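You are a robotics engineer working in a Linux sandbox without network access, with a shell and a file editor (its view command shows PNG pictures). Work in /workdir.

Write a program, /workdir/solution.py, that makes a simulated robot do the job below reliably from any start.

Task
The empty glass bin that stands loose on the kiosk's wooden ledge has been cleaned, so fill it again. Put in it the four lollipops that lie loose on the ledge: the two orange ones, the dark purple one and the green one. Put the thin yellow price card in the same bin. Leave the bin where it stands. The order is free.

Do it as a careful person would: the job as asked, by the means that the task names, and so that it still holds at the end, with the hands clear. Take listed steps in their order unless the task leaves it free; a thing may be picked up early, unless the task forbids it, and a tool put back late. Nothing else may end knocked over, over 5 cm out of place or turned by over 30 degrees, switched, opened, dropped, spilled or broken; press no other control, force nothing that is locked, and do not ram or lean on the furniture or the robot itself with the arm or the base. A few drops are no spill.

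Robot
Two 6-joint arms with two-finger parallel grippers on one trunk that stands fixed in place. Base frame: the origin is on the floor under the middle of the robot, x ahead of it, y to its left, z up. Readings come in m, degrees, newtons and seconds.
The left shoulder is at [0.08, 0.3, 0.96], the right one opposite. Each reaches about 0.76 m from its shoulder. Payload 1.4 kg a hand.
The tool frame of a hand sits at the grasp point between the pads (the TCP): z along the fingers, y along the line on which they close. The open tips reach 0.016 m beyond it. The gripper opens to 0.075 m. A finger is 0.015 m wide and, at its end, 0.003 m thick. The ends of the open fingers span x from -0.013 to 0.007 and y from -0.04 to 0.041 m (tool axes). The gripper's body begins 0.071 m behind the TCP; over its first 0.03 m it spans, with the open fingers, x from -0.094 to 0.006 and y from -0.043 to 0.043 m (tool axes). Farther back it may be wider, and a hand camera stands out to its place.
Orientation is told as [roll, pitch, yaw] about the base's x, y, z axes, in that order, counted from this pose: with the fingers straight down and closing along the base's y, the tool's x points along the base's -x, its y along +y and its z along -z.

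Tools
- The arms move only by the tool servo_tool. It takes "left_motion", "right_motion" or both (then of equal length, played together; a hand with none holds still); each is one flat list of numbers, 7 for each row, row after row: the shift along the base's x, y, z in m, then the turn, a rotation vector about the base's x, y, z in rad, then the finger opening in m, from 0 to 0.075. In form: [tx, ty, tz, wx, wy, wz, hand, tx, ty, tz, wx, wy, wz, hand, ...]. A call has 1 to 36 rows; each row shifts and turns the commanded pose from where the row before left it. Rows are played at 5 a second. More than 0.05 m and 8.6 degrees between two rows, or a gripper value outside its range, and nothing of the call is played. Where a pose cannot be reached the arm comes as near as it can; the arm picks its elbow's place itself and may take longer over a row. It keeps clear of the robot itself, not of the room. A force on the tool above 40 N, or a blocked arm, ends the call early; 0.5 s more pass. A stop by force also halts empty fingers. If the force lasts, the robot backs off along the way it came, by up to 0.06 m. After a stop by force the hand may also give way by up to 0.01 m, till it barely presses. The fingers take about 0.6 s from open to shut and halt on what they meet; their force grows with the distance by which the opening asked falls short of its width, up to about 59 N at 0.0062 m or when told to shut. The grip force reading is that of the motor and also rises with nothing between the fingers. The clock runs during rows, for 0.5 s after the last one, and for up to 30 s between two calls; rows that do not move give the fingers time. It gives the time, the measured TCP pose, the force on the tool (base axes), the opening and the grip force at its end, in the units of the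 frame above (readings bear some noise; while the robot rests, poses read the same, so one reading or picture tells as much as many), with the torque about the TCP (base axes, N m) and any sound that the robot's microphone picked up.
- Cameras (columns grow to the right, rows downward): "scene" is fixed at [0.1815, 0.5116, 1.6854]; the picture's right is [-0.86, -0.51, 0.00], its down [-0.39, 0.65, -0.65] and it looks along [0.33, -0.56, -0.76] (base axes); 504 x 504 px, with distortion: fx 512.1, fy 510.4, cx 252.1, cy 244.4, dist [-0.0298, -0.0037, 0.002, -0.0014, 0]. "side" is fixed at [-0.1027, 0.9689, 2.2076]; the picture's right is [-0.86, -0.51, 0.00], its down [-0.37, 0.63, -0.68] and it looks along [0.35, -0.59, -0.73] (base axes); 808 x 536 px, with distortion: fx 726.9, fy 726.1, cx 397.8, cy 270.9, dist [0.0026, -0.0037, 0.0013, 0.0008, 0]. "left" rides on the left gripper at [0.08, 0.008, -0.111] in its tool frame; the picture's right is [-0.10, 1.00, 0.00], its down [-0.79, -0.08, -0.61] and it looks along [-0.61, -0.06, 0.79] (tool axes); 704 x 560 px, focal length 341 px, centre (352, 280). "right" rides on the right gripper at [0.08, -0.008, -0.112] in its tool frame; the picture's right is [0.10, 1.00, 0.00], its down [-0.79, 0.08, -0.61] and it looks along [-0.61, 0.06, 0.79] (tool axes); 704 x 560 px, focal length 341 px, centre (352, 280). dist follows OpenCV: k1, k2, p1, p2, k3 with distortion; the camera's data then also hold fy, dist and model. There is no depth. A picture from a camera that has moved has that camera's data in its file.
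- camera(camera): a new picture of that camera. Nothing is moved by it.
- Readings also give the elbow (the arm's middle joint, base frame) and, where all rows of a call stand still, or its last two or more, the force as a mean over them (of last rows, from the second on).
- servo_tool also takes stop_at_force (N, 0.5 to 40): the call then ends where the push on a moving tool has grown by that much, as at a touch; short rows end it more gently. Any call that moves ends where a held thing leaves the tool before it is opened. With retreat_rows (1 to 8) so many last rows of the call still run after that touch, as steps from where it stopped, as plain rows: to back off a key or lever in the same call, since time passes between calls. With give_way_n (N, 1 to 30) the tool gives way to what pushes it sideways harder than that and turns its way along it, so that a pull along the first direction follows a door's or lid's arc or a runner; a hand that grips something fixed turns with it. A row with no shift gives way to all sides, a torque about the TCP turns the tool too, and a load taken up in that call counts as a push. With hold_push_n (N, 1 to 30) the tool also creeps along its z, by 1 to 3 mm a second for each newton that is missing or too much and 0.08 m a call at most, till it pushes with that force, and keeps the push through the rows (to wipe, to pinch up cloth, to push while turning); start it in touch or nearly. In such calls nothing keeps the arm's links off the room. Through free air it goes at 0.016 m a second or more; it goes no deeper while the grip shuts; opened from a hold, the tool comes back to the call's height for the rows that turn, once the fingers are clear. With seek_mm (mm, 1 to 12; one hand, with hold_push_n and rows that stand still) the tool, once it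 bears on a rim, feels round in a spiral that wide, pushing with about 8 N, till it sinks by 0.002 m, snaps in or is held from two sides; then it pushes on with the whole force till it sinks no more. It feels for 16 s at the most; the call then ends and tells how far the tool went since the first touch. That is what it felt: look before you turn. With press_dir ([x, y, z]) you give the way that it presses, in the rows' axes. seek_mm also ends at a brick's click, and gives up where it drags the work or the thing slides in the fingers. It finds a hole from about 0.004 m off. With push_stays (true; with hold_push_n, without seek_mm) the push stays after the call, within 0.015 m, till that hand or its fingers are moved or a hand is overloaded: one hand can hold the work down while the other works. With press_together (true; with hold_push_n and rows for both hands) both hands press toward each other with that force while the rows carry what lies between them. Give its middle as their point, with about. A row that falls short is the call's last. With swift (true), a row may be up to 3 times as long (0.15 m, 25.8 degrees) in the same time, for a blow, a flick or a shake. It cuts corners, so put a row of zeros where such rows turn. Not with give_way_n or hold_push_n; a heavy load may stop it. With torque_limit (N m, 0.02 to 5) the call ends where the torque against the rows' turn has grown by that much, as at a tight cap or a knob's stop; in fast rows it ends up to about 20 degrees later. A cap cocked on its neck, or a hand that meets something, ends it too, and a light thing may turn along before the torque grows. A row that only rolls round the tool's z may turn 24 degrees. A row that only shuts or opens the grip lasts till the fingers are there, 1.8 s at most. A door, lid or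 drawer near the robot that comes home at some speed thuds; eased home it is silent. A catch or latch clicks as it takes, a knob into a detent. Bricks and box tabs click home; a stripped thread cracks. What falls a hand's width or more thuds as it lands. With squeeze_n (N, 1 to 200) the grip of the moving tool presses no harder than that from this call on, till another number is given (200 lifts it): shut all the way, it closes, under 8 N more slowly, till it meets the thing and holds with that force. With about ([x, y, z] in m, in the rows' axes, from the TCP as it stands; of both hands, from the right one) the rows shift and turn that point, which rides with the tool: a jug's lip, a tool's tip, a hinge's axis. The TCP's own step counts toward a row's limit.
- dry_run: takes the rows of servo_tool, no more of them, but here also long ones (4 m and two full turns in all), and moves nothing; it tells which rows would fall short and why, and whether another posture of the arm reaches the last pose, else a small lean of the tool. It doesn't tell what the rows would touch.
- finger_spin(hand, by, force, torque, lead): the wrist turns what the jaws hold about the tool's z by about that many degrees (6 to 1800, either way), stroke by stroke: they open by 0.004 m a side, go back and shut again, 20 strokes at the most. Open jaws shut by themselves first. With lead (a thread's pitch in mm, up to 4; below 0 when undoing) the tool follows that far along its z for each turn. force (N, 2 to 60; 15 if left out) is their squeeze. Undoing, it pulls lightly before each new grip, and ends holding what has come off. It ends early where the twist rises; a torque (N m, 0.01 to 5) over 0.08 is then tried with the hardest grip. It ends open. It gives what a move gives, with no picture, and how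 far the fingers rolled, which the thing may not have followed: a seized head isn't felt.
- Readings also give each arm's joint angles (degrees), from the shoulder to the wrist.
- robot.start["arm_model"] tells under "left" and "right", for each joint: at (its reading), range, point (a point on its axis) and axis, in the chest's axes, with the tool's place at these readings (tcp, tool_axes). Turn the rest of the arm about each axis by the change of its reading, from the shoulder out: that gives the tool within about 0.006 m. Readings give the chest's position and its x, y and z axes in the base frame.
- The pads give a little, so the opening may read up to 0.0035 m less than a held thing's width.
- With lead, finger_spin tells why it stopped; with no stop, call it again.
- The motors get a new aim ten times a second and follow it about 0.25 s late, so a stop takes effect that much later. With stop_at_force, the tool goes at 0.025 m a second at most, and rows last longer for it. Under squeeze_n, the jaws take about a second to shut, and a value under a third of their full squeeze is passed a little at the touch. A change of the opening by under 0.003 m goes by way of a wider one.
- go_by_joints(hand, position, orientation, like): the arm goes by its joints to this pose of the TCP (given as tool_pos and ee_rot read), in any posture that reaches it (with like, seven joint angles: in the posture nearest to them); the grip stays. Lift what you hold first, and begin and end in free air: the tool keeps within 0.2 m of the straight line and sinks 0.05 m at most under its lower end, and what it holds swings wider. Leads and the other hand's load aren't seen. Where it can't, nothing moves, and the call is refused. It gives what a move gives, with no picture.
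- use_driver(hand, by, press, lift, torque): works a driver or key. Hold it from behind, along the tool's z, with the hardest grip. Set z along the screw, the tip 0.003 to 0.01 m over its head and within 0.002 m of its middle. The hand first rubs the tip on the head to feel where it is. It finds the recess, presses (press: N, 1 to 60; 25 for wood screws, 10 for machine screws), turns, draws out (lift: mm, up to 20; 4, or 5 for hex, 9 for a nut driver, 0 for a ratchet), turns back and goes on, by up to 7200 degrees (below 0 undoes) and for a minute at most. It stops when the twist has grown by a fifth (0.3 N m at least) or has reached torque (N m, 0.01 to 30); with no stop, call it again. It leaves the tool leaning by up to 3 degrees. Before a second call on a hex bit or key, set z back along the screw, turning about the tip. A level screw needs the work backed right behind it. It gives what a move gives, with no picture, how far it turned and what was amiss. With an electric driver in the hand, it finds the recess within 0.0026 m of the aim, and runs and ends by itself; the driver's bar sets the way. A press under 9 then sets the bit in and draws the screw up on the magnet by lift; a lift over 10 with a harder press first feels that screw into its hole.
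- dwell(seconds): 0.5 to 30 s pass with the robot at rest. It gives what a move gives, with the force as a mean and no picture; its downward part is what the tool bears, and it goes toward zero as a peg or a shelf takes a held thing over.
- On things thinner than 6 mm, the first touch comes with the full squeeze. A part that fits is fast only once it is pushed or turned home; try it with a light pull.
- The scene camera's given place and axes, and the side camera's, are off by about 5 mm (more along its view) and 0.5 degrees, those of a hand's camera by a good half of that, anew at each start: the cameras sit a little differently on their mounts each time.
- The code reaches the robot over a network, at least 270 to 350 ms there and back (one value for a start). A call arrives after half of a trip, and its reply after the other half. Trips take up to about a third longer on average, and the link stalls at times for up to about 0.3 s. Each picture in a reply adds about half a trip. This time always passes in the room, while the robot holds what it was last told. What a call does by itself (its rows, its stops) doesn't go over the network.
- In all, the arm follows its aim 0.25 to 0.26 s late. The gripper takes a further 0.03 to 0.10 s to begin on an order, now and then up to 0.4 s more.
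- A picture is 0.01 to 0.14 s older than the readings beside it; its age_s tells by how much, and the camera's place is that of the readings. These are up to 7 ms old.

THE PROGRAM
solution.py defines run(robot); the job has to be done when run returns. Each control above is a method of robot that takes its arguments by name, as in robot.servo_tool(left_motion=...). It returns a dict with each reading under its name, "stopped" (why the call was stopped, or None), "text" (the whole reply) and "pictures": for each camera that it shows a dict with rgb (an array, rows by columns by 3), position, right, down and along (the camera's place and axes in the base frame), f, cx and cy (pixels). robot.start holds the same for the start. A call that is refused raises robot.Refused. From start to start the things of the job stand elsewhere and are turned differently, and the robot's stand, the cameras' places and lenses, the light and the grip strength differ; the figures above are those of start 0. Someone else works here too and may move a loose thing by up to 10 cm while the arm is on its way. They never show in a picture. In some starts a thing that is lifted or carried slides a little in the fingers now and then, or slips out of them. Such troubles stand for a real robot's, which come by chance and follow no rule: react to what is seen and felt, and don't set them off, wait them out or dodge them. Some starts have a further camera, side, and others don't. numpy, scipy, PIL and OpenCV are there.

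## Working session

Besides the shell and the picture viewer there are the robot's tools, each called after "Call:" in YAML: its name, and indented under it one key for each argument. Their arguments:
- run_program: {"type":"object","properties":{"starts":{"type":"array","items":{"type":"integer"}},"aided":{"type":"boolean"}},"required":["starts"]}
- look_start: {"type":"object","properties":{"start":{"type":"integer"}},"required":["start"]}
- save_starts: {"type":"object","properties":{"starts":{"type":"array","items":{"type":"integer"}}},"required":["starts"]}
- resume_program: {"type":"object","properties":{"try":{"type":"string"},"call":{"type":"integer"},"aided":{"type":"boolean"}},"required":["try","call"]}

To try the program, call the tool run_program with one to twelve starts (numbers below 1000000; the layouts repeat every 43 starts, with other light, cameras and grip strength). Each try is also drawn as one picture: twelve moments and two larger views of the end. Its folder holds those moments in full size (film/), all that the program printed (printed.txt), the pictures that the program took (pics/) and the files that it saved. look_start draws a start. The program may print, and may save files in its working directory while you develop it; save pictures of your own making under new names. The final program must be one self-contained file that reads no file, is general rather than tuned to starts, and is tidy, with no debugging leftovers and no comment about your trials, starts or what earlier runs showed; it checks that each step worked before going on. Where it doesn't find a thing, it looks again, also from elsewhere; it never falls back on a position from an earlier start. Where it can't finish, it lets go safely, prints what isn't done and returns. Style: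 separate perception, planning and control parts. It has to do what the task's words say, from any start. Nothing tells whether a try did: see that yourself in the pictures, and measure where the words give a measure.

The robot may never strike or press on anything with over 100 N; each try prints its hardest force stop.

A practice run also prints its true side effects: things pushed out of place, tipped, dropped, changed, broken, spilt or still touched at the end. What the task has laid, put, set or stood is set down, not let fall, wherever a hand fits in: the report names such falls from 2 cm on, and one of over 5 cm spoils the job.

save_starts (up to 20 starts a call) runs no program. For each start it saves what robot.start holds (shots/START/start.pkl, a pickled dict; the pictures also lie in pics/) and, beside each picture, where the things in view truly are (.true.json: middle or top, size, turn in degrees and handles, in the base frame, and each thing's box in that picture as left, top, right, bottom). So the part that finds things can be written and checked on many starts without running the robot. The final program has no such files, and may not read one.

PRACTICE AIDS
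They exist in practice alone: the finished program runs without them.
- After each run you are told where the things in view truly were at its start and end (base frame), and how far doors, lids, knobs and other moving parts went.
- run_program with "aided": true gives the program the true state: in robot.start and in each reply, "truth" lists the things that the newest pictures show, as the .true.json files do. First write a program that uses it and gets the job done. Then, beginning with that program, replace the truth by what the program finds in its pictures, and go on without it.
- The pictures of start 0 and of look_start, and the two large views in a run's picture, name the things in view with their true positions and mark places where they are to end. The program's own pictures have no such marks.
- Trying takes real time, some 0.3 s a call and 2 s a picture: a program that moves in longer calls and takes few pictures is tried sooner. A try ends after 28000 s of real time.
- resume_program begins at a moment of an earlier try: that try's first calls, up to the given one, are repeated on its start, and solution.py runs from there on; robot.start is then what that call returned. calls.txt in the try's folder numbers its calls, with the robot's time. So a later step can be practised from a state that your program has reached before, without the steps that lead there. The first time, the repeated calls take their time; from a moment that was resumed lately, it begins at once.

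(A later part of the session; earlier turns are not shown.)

Call:
run_program:
  starts: [94,98,65,46,69,74]
  aided: true

```text
start 94: the program ran to its end; ended at 1122 s after 377 calls; force stops 0; side effects: glass bin was pushed out of place; picture: runs/017_start94/film.png
truly, at the start (base frame, m): price card middle [0.592, -0.166, 0.931], turned 86.0 degrees; $ 250 glass bin top [0.634, -0.002, 0.934], turned 72.0 degrees; lollipop middle [0.615, 0.148, 0.939], turned -30.0 degrees; lollipop middle [0.634, 0.191, 0.939], turned -15.0 degrees; lollipop middle [0.685, -0.19, 0.939], turned -74.0 degrees; dotted lollipop middle [0.683, 0.232, 0.939], turned 16.0 degrees; taped note middle [0.547, -0.425, 0.878]; chocolate wafer middle [0.607, -0.287, 0.941], turned -4.0 degrees; key fob middle [0.617, 0.291, 0.936], turned -125.0 degrees; chocolate wafer middle [0.607, -0.287, 0.957], turned -4.0 degrees; delivery note middle [0.652, 0.319, 0.93]; blue wafer carton middle [0.64, -0.289, 0.964], turned -94.0 degrees; brass door key middle [0.658, 0.308, 0.932], turned to -0.0 degrees (shut -35.0, open 100.0); delivery note middle [0.658, 0.326, 0.931]; sealed wafer carton middle [0.632, -0.399, 0.958], turned -94.0 degrees; steel door key middle [0.66, 0.317, 0.934], turned to 0.0 degrees (shut -35.0, open 100.0)
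truly, at the end (base frame, m): price card middle [0.649, 0.107, 0.959], turned 62.0 degrees; $ 250 glass bin top [0.64, 0.104, 0.934], turned 59.0 degrees; lollipop middle [0.774, 0.214, 0.912], turned 113.0 degrees; lollipop middle [0.67, 0.085, 0.943], turned 5.0 degrees; lollipop middle [0.667, 0.127, 0.943], turned -10.0 degrees; dotted lollipop middle [0.65, 0.101, 0.943], turned -3.0 degrees; taped note middle [0.547, -0.425, 0.878]; wrapped toffee middle [0.606, -0.397, 1.038], turned 75.0 degrees; wrapped toffee middle [0.604, -0.484, 1.038], turned 56.0 degrees; wrapped toffee middle [0.615, -0.447, 1.038], turned -41.0 degrees; wrapped toffee middle [0.608, -0.47, 1.07], turned -59.0 degrees; wrapped toffee middle [0.609, -0.473, 1.054], turned -46.0 degrees; wrapped bonbon middle [0.6, -0.426, 1.166], turned 101.0 degrees; wrapped toffee middle [0.63, -0.417, 1.052], turned 170.0 degrees; wrapped toffee middle [0.624, -0.455, 1.054], turned 134.0 degrees; chocolate wafer middle [0.607, -0.287, 0.957], turned -4.0 degrees
truly, parts that move: brass door key turns from -35 (shut) to 100 (open) degrees: -0 at the start, -0 to -0 on the way, -0 at the end; steel door key turns from -35 (shut) to 100 (open) degrees: 0 at the start, 0 to 0 on the way, 0 at the end
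Setback: the bin isn't where it was.
Trying again: the bin isn't where it was.
Trying again: the bin isn't where it was.
Trying again: the bin isn't where it was.
Setback: the way into the bin is blocked.
Trying again: the bin isn't where it was.
Trying again: the bin isn't where it was.
Trying again: the bin isn't where it was.
Setback: the way into the bin is blocked.
Trying again: the hand fell short of where it was sent.
Not seen in the bin: 1 of the lollipops.

start 98: the program ran to its end; ended at 1152 s after 387 calls; force stops 0; side effects: lollipop was let fall 3 cm into its place; picture: runs/017_start98/film.png
truly, at the start (base frame, m): price card middle [0.612, -0.146, 0.931], turned 11.0 degrees; $ 250 glass bin top [0.615, 0.065, 0.934], turned -90.0 degrees; lollipop middle [0.615, 0.198, 0.939], turned -30.0 degrees; lollipop middle [0.634, 0.241, 0.939], turned -15.0 degrees; lollipop middle [0.626, -0.04, 0.939], turned 160.0 degrees; dotted lollipop middle [0.726, 0.221, 0.939], turned 96.0 degrees; taped note middle [0.547, -0.375, 0.878]; key fob middle [0.617, 0.341, 0.936], turned -125.0 degrees; chocolate wafer middle [0.607, -0.237, 0.941], turned -4.0 degrees; chocolate wafer middle [0.607, -0.237, 0.957], turned -4.0 degrees; sealed wafer carton middle [0.632, -0.349, 0.958], turned -94.0 degrees; wrapped toffee middle [0.606, -0.347, 1.038], turned 75.0 degrees; blue wafer carton middle [0.64, -0.239, 0.964], turned -94.0 degrees; delivery note middle [0.652, 0.369, 0.93]; brass door key middle [0.658, 0.358, 0.932], turned to -0.0 degrees (shut -35.0, open 100.0); steel door key middle [0.66, 0.367, 0.934], turned to 0.0 degrees (shut -35.0, open 100.0)
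truly, at the end (base frame, m): price card middle [0.587, 0.07, 0.957], turned 79.0 degrees; $ 250 glass bin top [0.615, 0.065, 0.934], turned -90.0 degrees; lollipop middle [0.655, 0.058, 0.943], turned 49.0 degrees; lollipop middle [0.623, 0.039, 0.962], turned -25.0 degrees; lollipop middle [0.623, 0.073, 0.949], turned 162.0 degrees; dotted lollipop middle [0.746, 0.218, 0.931], turned 145.0 degrees; taped note middle [0.547, -0.375, 0.878]; wrapped toffee middle [0.606, -0.347, 1.038], turned 75.0 degrees; wrapped toffee middle [0.604, -0.434, 1.038], turned 56.0 degrees; wrapped toffee middle [0.608, -0.42, 1.07], turned -59.0 degrees; wrapped toffee middle [0.609, -0.423, 1.054], turned -46.0 degrees; wrapped toffee middle [0.615, -0.397, 1.038], turned -41.0 degrees; wrapped bonbon middle [0.6, -0.376, 1.166], turned 101.0 degrees; wrapped toffee middle [0.624, -0.405, 1.054], turned 134.0 degrees; wrapped toffee middle [0.626, -0.343, 1.055], turned -20.0 degrees; wrapped toffee middle [0.63, -0.367, 1.052], turned 170.0 degrees
truly, parts that move: brass door key turns from -35 (shut) to 100 (open) degrees: -0 at the start, -0 to -0 on the way, -0 at the end; steel door key turns from -35 (shut) to 100 (open) degrees: 0 at the start, 0 to 0 on the way, 0 at the end
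Setback: the hand fell short of where it was sent.
Setback: what the hand held has slipped out.
Setback: a lollipop isn't where it was.
Setback: the fingers missed a lollipop's head.
Setback: a lollipop isn't where it was.
Setback: the hand fell short of where it was sent.
Setback: the hand fell short of where it was sent.
Setback: a lollipop isn't where it was.
Not seen in the bin: 1 of the lollipops.

start 65: the program ran to its end; ended at 772 s after 267 calls; force stops 0; side effects: none; picture: runs/017_start65/film.png
truly, at the start (base frame, m): price card middle [0.624, -0.138, 0.931], turned 178.0 degrees; $ 250 glass bin top [0.641, 0.045, 0.934], turned 176.0 degrees; lollipop middle [0.615, 0.198, 0.939], turned -30.0 degrees; lollipop middle [0.634, 0.241, 0.939], turned -15.0 degrees; lollipop middle [0.643, -0.068, 0.939], turned -2.0 degrees; dotted lollipop middle [0.708, 0.211, 0.939], turned 43.0 degrees; taped note middle [0.547, -0.375, 0.878]; key fob middle [0.617, 0.341, 0.936], turned -125.0 degrees; chocolate wafer middle [0.607, -0.237, 0.941], turned -4.0 degrees; chocolate wafer middle [0.607, -0.237, 0.957], turned -4.0 degrees; sealed wafer carton middle [0.632, -0.349, 0.958], turned -94.0 degrees; wrapped toffee middle [0.606, -0.347, 1.038], turned 75.0 degrees; blue wafer carton middle [0.64, -0.239, 0.964], turned -94.0 degrees; delivery note middle [0.652, 0.369, 0.93]; brass door key middle [0.658, 0.358, 0.932], turned to -0.0 degrees (shut -35.0, open 100.0); steel door key middle [0.66, 0.367, 0.934], turned to 0.0 degrees (shut -35.0, open 100.0)
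truly, at the end (base frame, m): price card middle [0.661, 0.046, 0.963], turned -112.0 degrees; $ 250 glass bin top [0.661, 0.045, 0.934], turned 172.0 degrees; lollipop middle [0.662, 0.004, 0.943], turned -38.0 degrees; lollipop middle [0.677, 0.023, 0.943], turned -53.0 degrees; lollipop middle [0.615, 0.024, 0.955], turned -107.0 degrees; dotted lollipop middle [0.695, 0.018, 0.946], turned 78.0 degrees; taped note middle [0.547, -0.375, 0.878]; wrapped toffee middle [0.606, -0.347, 1.038], turned 75.0 degrees; wrapped toffee middle [0.604, -0.434, 1.038], turned 56.0 degrees; wrapped toffee middle [0.608, -0.42, 1.07], turned -59.0 degrees; wrapped toffee middle [0.609, -0.423, 1.054], turned -46.0 degrees; wrapped toffee middle [0.615, -0.397, 1.038], turned -41.0 degrees; wrapped toffee middle [0.624, -0.405, 1.054], turned 134.0 degrees; wrapped bonbon middle [0.6, -0.376, 1.166], turned 101.0 degrees; wrapped toffee middle [0.626, -0.343, 1.055], turned -20.0 degrees; wrapped toffee middle [0.63, -0.367, 1.052], turned 170.0 degrees
truly, parts that move: brass door key turns from -35 (shut) to 100 (open) degrees: -0 at the start, -0 to -0 on the way, -0 at the end; steel door key turns from -35 (shut) to 100 (open) degrees: 0 at the start, 0 to 0 on the way, 0 at the end
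The lollipops and the card are in the bin.

start 46: the program ran to its end; ended at 710 s after 235 calls; force stops 0; side effects: none; picture: runs/017_start46/film.png
truly, at the start (base frame, m): price card middle [0.583, -0.199, 0.931], turned -178.0 degrees; $ 250 glass bin top [0.565, 0.015, 0.934], turned -90.0 degrees; lollipop middle [0.565, 0.148, 0.939], turned -30.0 degrees; lollipop middle [0.584, 0.191, 0.939], turned -15.0 degrees; lollipop middle [0.627, -0.098, 0.939], turned -17.0 degrees; dotted lollipop middle [0.661, 0.2, 0.938], turned 0.0 degrees; taped note middle [0.497, -0.425, 0.878]; chocolate wafer middle [0.557, -0.287, 0.941], turned -4.0 degrees; key fob middle [0.567, 0.291, 0.936], turned -125.0 degrees; chocolate wafer middle [0.557, -0.287, 0.957], turned -4.0 degrees; delivery note middle [0.602, 0.319, 0.93]; blue wafer carton middle [0.59, -0.289, 0.964], turned -94.0 degrees; brass door key middle [0.608, 0.308, 0.932], turned to -0.0 degrees (shut -35.0, open 100.0); delivery note middle [0.608, 0.326, 0.931]; steel door key middle [0.61, 0.317, 0.934], turned to 0.0 degrees (shut -35.0, open 100.0); sealed wafer carton middle [0.582, -0.399, 0.958], turned -94.0 degrees
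truly, at the end (base frame, m): price card middle [0.602, 0.017, 0.951], turned -95.0 degrees; $ 250 glass bin top [0.565, 0.015, 0.934], turned -90.0 degrees; lollipop middle [0.596, 0.011, 0.943], turned 35.0 degrees; lollipop middle [0.55, 0.02, 0.943], turned 12.0 degrees; lollipop middle [0.574, 0.025, 0.947], turned -16.0 degrees; dotted lollipop middle [0.564, -0.025, 0.952], turned -18.0 degrees; wrapped toffee middle [0.556, -0.397, 1.038], turned 75.0 degrees; taped note middle [0.497, -0.425, 0.878]; wrapped toffee middle [0.565, -0.447, 1.038], turned -41.0 degrees; wrapped toffee middle [0.554, -0.484, 1.038], turned 56.0 degrees; wrapped toffee middle [0.558, -0.47, 1.07], turned -59.0 degrees; wrapped toffee middle [0.559, -0.473, 1.054], turned -46.0 degrees; wrapped toffee middle [0.576, -0.393, 1.055], turned -20.0 degrees; wrapped toffee middle [0.58, -0.417, 1.052], turned 170.0 degrees; wrapped bonbon middle [0.55, -0.426, 1.166], turned 101.0 degrees; wrapped toffee middle [0.574, -0.455, 1.054], turned 134.0 degrees
truly, parts that move: brass door key turns from -35 (shut) to 100 (open) degrees: -0 at the start, -0 to -0 on the way, -0 at the end; steel door key turns from -35 (shut) to 100 (open) degrees: 0 at the start, 0 to 0 on the way, 0 at the end
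The lollipops and the card are in the bin.

start 69: the program ran to its end; ended at 709 s after 242 calls; force stops 0; side effects: price card was let fall 4 cm into its place; picture: runs/017_start69/film.png
truly, at the start (base frame, m): price card middle [0.59, -0.125, 0.931], turned -96.0 degrees; $ 250 glass bin top [0.615, 0.065, 0.934], turned -90.0 degrees; lollipop middle [0.615, 0.198, 0.939], turned -30.0 degrees; lollipop middle [0.634, 0.241, 0.939], turned -15.0 degrees; lollipop middle [0.657, -0.037, 0.939], turned 13.0 degrees; dotted lollipop middle [0.722, 0.147, 0.939], turned -69.0 degrees; taped note middle [0.547, -0.375, 0.878]; key fob middle [0.617, 0.341, 0.936], turned -125.0 degrees; chocolate wafer middle [0.607, -0.237, 0.957], turned -4.0 degrees; sealed wafer carton middle [0.632, -0.349, 0.958], turned -94.0 degrees; wrapped toffee middle [0.606, -0.347, 1.038], turned 75.0 degrees; blue wafer carton middle [0.64, -0.239, 0.964], turned -94.0 degrees; delivery note middle [0.652, 0.369, 0.93]; brass door key middle [0.658, 0.358, 0.932], turned to -0.0 degrees (shut -35.0, open 100.0); steel door key middle [0.66, 0.367, 0.934], turned to 0.0 degrees (shut -35.0, open 100.0); delivery note middle [0.658, 0.376, 0.931]
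truly, at the end (base frame, m): price card middle [0.638, 0.057, 0.954], turned -1.0 degrees; $ 250 glass bin top [0.615, 0.065, 0.934], turned -90.0 degrees; lollipop middle [0.64, 0.066, 0.943], turned 15.0 degrees; lollipop middle [0.619, 0.03, 0.943], turned -11.0 degrees; lollipop middle [0.628, 0.105, 0.943], turned -2.0 degrees; dotted lollipop middle [0.617, 0.093, 0.947], turned 28.0 degrees; taped note middle [0.547, -0.375, 0.878]; wrapped toffee middle [0.604, -0.434, 1.038], turned 56.0 degrees; wrapped toffee middle [0.606, -0.347, 1.038], turned 75.0 degrees; wrapped toffee middle [0.608, -0.42, 1.07], turned -59.0 degrees; wrapped toffee middle [0.609, -0.423, 1.054], turned -46.0 degrees; wrapped toffee middle [0.615, -0.397, 1.038], turned -41.0 degrees; wrapped toffee middle [0.624, -0.405, 1.054], turned 134.0 degrees; wrapped bonbon middle [0.6, -0.376, 1.166], turned 101.0 degrees; wrapped toffee middle [0.626, -0.343, 1.055], turned -20.0 degrees; wrapped toffee middle [0.63, -0.367, 1.052], turned 170.0 degrees
truly, parts that move: brass door key turns from -35 (shut) to 100 (open) degrees: -0 at the start, -0 to -0 on the way, -0 at the end; steel door key turns from -35 (shut) to 100 (open) degrees: 0 at the start, 0 to 0 on the way, 0 at the end
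The lollipops and the card are in the bin.

start 74: the program ran to its end; ended at 746 s after 249 calls; force stops 0; side effects: none; picture: runs/017_start74/film.png
truly, at the start (base frame, m): price card middle [0.598, -0.177, 0.931], turned -178.0 degrees; $ 250 glass bin top [0.628, 0.008, 0.934], turned -93.0 degrees; lollipop middle [0.615, 0.148, 0.939], turned -30.0 degrees; lollipop middle [0.634, 0.191, 0.939], turned -15.0 degrees; lollipop middle [0.641, -0.096, 0.939], turned 18.0 degrees; dotted lollipop middle [0.707, 0.147, 0.938], turned 12.0 degrees; taped note middle [0.547, -0.425, 0.878]; chocolate wafer middle [0.607, -0.287, 0.941], turned -4.0 degrees; key fob middle [0.617, 0.291, 0.936], turned -125.0 degrees; chocolate wafer middle [0.607, -0.287, 0.957], turned -4.0 degrees; blue wafer carton middle [0.64, -0.289, 0.964], turned -94.0 degrees; delivery note middle [0.652, 0.319, 0.93]; brass door key middle [0.658, 0.308, 0.932], turned to -0.0 degrees (shut -35.0, open 100.0); sealed wafer carton middle [0.632, -0.399, 0.958], turned -94.0 degrees; delivery note middle [0.658, 0.326, 0.931]; steel door key middle [0.66, 0.317, 0.934], turned to 0.0 degrees (shut -35.0, open 100.0)
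truly, at the end (base frame, m): price card middle [0.612, 0.007, 0.968], turned -102.0 degrees; $ 250 glass bin top [0.628, 0.008, 0.934], turned -93.0 degrees; lollipop middle [0.656, 0.01, 0.943], turned 27.0 degrees; lollipop middle [0.633, -0.037, 0.943], turned -11.0 degrees; lollipop middle [0.657, 0.045, 0.943], turned -8.0 degrees; dotted lollipop middle [0.632, 0.017, 0.943], turned 14.0 degrees; taped note middle [0.547, -0.425, 0.878]; wrapped toffee middle [0.606, -0.397, 1.038], turned 75.0 degrees; wrapped toffee middle [0.604, -0.484, 1.038], turned 56.0 degrees; wrapped toffee middle [0.615, -0.447, 1.038], turned -41.0 degrees; wrapped toffee middle [0.608, -0.47, 1.07], turned -59.0 degrees; wrapped toffee middle [0.609, -0.473, 1.054], turned -46.0 degrees; wrapped bonbon middle [0.6, -0.426, 1.166], turned 101.0 degrees; wrapped bonbon middle [0.596, -0.389, 1.192], turned -95.0 degrees; chocolate wafer middle [0.607, -0.287, 0.957], turned -4.0 degrees; wrapped toffee middle [0.63, -0.417, 1.052], turned 170.0 degrees
truly, parts that move: brass door key turns from -35 (shut) to 100 (open) degrees: -0 at the start, -0 to -0 on the way, -0 at the end; steel door key turns from -35 (shut) to 100 (open) degrees: 0 at the start, 0 to 0 on the way, 0 at the end
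Trying again: the hand didn't get low enough in the bin.
The lollipops and the card are in the bin.
```

```bash
cd /workdir; ls; ls runs | tail -20; wc -l src/*.py dev/rec.py; cat build.sh
```

```text
build.sh
dev
pics
runs
shots
solution.py
src
start0
v
008_start9
009_start5
010_start5
011_start44
011_start45
011_start47
011_start51
011_start55
011_start71
012_start51
013_start51
014_start51
015_start51
016_start51
017_start46
017_start65
017_start69
017_start74
017_start94
017_start98
  206 src/a_geometry.py
  184 src/b_views.py
  311 src/c_things.py
  399 src/d_plan.py
  148 src/e_control.py
  273 src/f_job.py
   79 dev/rec.py
 1600 total
#!/bin/bash
cd /workdir; cat src/*.py dev/rec.py "$@" > solution.py; python -m py_compile solution.py; rm -rf __pycache__
```

```bash
cd /workdir; cat src/f_job.py
```

```text
# ======================================================================================
# The job
# ======================================================================================

LOLLIPOPS = 4
ROUNDS = 7
# Poses as (x, y, z, azimuth, tilt, roll) for the left hand; the right one mirrors them.
PARKED = (0.30, 0.38, 1.04, 15, 8, 0)
SURVEY = [(0.41, 0.22, 1.085, -10, 20, 0), (0.48, 0.17, 1.10, 0, 33, 0), (0.50, 0.13, 1.09, -10, 33, 65),
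          (0.44, 0.04, 1.09, -30, 33, 0), (0.52, 0.07, 1.10, -25, 38, -70), (0.52, 0.12, 1.09, -35, 52, 10),
          (0.38, 0.15, 1.07, 5, 60, 0), (0.35, 0.19, 1.05, -5, 85, -85)]
# What each hand looks at in a scan, counted from the ledge's right end, and how scans differ.
SCAN = {"left": (0.50, 0.41, 0.32), "right": (0.05, 0.14, 0.23)}
OTHER_VIEWS = [(0.0, 0.0, 0.0), (0.03, 0.03, 0.0), (-0.03, -0.025, 0.0)]
ROLLED = ((50.0, 90.0), (-90.0, -50.0))
BALL_SQUEEZE = 30.0
BALL_WIDTHS = (0.023, 0.038)
FULL_SQUEEZE = 200.0


def mirrored(hand, x, y, z, azimuth, tilt, roll):
    side = SIDE[hand.name]
    return make_pose(attitude(side * azimuth, tilt, side * roll), [x, side * y, z])


def around(thing, reach):
    return thing.position[:2] + [[-reach], [reach]]


def feasible(*approaches):
    """The first of the approaches, if all of them can be made."""
    if any(approach.cost > HOPELESS for approach in approaches):
        raise Trouble("there is no room for the hand")
    return approaches[0]


class Job:
    """Looks at the ledge, fetches what lies on it, and looks again till nothing is left."""

    def __init__(self, robot):
        self.hands = [Hand(robot, name) for name in HANDS]
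        self.space, self.working = None, None
        self.loose, self.card = [], None
        self.filled, self.lollipops_in, self.card_in = [], 0, False

    # ---- Getting about ----

    def planner(self, hand):
        return Planner(hand.arm, self.space)

    def travel(self, hand, goal, opening=WIDE_OPEN):
        """Takes a hand through free air, with the other one out of the way; a load keeps its grip."""
        if self.working is not hand:
            self.park()
            self.working = hand
        hand.withdraw()
        if not hand.holding:
            hand.asked_opening = float(opening)
        hand.move(self.planner(hand).route(hand.pose, goal, max(hand.opening, hand.asked_opening), hand.load))

    def park(self):
        if self.working:
            self.travel(self.working, mirrored(self.working, *PARKED))
            self.working = None

    def approach(self, hand, approach):
        self.travel(hand, feasible(approach).clear, approach.opening)
        hand.enter(approach.way)

    # ---- Looking ----

    def look_down(self, hand, target, rolls):
        self.travel(hand, self.planner(hand).viewpoint(target, rolls, hand.load))
        return hand.look()

    def look_twice(self, hand, target):
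        return [self.look_down(hand, target, rolls) for rolls in ROLLED]

    def survey(self):
        """Calibrates the arms and measures the ledge, with views from elsewhere if the first don't do."""
        arms, views = {hand.name: hand.arm for hand in self.hands}, []
        for hand in self.hands:
            hand.move(mirrored(hand, *PARKED))
        for again in range(3):
            for hand in self.hands:
                for pose in SURVEY:
                    hand.move(shifted(mirrored(hand, *pose), again * np.array([-0.015, 0.0, 0.005])))
                    views.append(hand.look())
                hand.move(mirrored(hand, *PARKED))
            agreement = Calibration(arms, views).solve()
            bins = find(BIN, views, BIN_AREA, free_height=True)
            if agreement > 0.35 and bins:
                ledge = measure_ledge(arms, views, bins[0])
                self.space = Space(ledge, refine(BIN, views, np.array([*bins[0].place[:2], LEDGE_TOP, bins[0].place[3]])))
                return
        raise Trouble("the bin wasn't found")

    def scan(self, shift):
        """Looks over the whole ledge."""
        ledge, views = self.space.ledge, []
        for hand in self.hands:
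            for rolls, order in zip(ROLLED, (1, -1)):
                for along in SCAN[hand.name][::order]:
                    target = np.array([ledge.front + LEDGE_DEPTH / 2, ledge.right_end + along, LEDGE_TOP])
                    views.append(self.look_down(hand, target + shift, rolls))
        if not self.locate_bin(views):
            raise Trouble("the bin isn't in view")
        self.note_contents(views)
        found = self.space.outside(find(LOLLIPOP, views, ledge.area, tries=16))
        self.loose = [thing for rank, thing in enumerate(found)
                      if thing.certainty > 0.6 or rank < LOLLIPOPS - self.lollipops_in]
        self.card = next(iter(self.space.outside(find(CARD, views, ledge.area))), None)

    def locate_bin(self, views):
        """Notes where the views show the bin; tells whether they do."""
        found = find(BIN, views, self.space.ledge.area)
        if found:
            self.space.bin = found[0]
        return bool(found)

    def note_contents(self, views):
        def in_bin(shapes, reach, tries):
            area, floor = around(self.space.bin, reach), LEDGE_TOP + BIN_FLOOR
            return self.space.inside(distinct(
                thing for shape in shapes for thing in find(shape, views, area, floor, True, tries)))

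        self.filled = in_bin(PILED_LOLLIPOPS, 0.08, 8)[:LOLLIPOPS]
        self.lollipops_in = max(self.lollipops_in, sum(thing.certainty > 0.5 for thing in self.filled))
        self.card_in |= bool(in_bin([CARD_IN_BIN], 0.05, 4))

    def look_at_bin(self, hand):
        """Makes sure where the bin stands, and gives the views."""
        target = np.maximum(self.space.bin.position, [self.space.ledge.front + LEDGE_DEPTH / 2, -np.inf, 0.0])
        views = self.look_twice(hand, target)
        if not self.locate_bin(views):
            raise Trouble("the bin isn't where it was")
        return views

    def look_for(self, hand, thing, within):
        """The thing as a close look shows it now, if it is no farther than that from where it was."""
        area = np.clip(around(thing, 0.11), *self.space.ledge.area)
        found = self.space.outside(find(thing.shape, self.look_twice(hand, thing.position), area, tries=8))
        found.sort(key=lambda other: np.linalg.norm(other.position - thing.position))
        if not found or np.linalg.norm(found[0].position - thing.position) > within:
            raise Trouble(f"a {thing.shape.name} isn't where it was")
        return found[0]

    # ---- Fetching ----

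    def deliver(self, hand, take, plan_put):
        """Lays what the hand holds in the bin, or, failing that, back where it was taken.

        Tells whether the place where it was let go is within the bin, as a new look shows that.
        """
        way_back = Approach(hand.way_out, take.opening)
        for _ in range(3):
            try:
                self.look_at_bin(hand)
                put = plan_put()
                self.approach(hand, put)
                if put.fall + (hand.pose - put.pose)[2, 3] > GREATEST_FALL:
                    raise Trouble("the hand didn't get low enough in the bin")
            except Trouble as trouble:
                if not hand.holding:
                    raise
                print(f"Trying again: {trouble}.")
            else:
                laid = place_points(hand.pose, hand.load.mean(0, keepdims=True))
                hand.release(put.opening)
                self.note_contents(self.look_at_bin(hand))
                return self.space.inside_walls(laid)[0] > 0
        self.attempt(self.approach, hand, way_back)
        hand.release(take.opening)
        hand.way_out = take.way
        raise Trouble("the way into the bin is blocked")

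    def fetch_lollipop(self, thing):
        others = [other for other in self.loose if other is not thing]

        def plan(hand):
            return self.planner(hand).lollipop_to_bin(thing, others, self.filled)

        hand = min(self.hands, key=lambda hand: sum(step.cost for step in plan(hand)))
        thing = self.look_for(hand, thing, 0.03)
        take = feasible(*plan(hand))
        self.approach(hand, take)
        width = hand.grip(BALL_SQUEEZE)
        if not BALL_WIDTHS[0] < width < BALL_WIDTHS[1]:
            hand.release(take.opening)
            raise Trouble("the fingers missed a lollipop's head")
        held = np.linalg.inv(hand.pose) @ thing.frame
        held[1, 3] = 0.0
        hand.load, hand.load_width = place_points(held, LOLLIPOP_POINTS), width
        self.loose, before = others, self.lollipops_in
        if not self.deliver(hand, take, lambda: self.planner(hand).lollipop_into_bin(held, self.filled)):
            raise Trouble("a lollipop was let go beside the bin")
        self.lollipops_in = max(self.lollipops_in, before + 1)

    def slide_card(self, hand):
        """Draws the card toward the ledge's edge under the shut fingertips."""
        down, up = self.planner(hand).card_to_edge(self.card)
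        self.approach(hand, Approach(shifted(down.way, 0.007 * UP), 0.0, down.cost))
        view = hand.look()
        seen = refine(CARD, [view], self.card.place, free_height=True)
        if np.linalg.norm(seen.position - self.card.position) > 0.015 or CARD.score([view], seen.frame) < 0.25:
            raise Trouble("the card isn't under the fingertips")
        try:
            hand.drag(up.pose)
        finally:
            moved = (hand.pose - down.pose)[:3, 3] * [1.0, 1.0, 0.0]
            hand.way_out = shifted(down.way, moved)
            self.card.place[:3] += moved

    def fetch_card(self):
        hand = min(self.hands, key=lambda hand: self.planner(hand).card_to_edge(self.card)[0].cost)
        self.card = self.look_for(hand, self.card, 0.1)
        for _ in range(4):
            if self.card.position[0] < self.space.ledge.front + CARD_BALANCE + 0.006:
                break
            self.slide_card(hand)
            self.card = self.look_for(hand, self.card, 0.1)
        take = feasible(*self.planner(hand).card_to_bin(self.card, self.filled))
        self.approach(hand, take)
        hand.grip(FULL_SQUEEZE)
        held = np.linalg.inv(take.pose) @ self.card.frame
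        hand.load, hand.load_width = place_points(held, CARD_POINTS), 0.0
        hand.way_out = shifted(take.pose, np.outer([0.0, 0.02, 0.05], UP))
        hand.move(hand.way_out[1:], stride=0.012)
        if refine(CARD, [hand.look()], self.card.place).certainty > CARD.least_certainty:
            hand.load = NOTHING
            raise Trouble("the fingers missed the card")
        self.card = None
        roll = 90.0 * np.sign(take.pose[2, 1])
        self.deliver(hand, take, lambda: self.planner(hand).card_into_bin(held, self.filled, roll))
        if not self.card_in:
            raise Trouble("the card that was laid in the bin isn't seen there")

    # ---- The whole ----

    def attempt(self, step, *arguments):
        """Does a step and tells whether it worked."""
        try:
            step(*arguments)
        except Trouble as trouble:
            print(f"Setback: {trouble}.")
            return False
        return True

    @property
    def undone(self):
        missing = max(LOLLIPOPS - self.lollipops_in, len(self.loose))
        return ([f"{missing} of the lollipops"] if missing else []) + (["the price card"] if self.card or not self.card_in else [])

    def work(self):
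        for round_ in range(ROUNDS):
            if not self.attempt(self.scan, np.array(OTHER_VIEWS[round_ % len(OTHER_VIEWS)])):
                continue
            if not self.undone or round_ == ROUNDS - 1 or (round_ > 2 and not self.loose and not self.card):
                return
            for thing in sorted(self.loose, key=lambda thing: thing.position[0]):
                self.attempt(self.fetch_lollipop, thing)
            if self.card and (self.lollipops_in >= LOLLIPOPS or round_ > 1):
                self.attempt(self.fetch_card)


def main(robot):
    job = Job(robot)
    if job.attempt(job.survey):
        job.work()
        any(job.attempt(job.park) for _ in range(3))
    print(f"Not seen in the bin: {' and '.join(job.undone)}." if job.undone else "The lollipops and the card are in the bin.")
```

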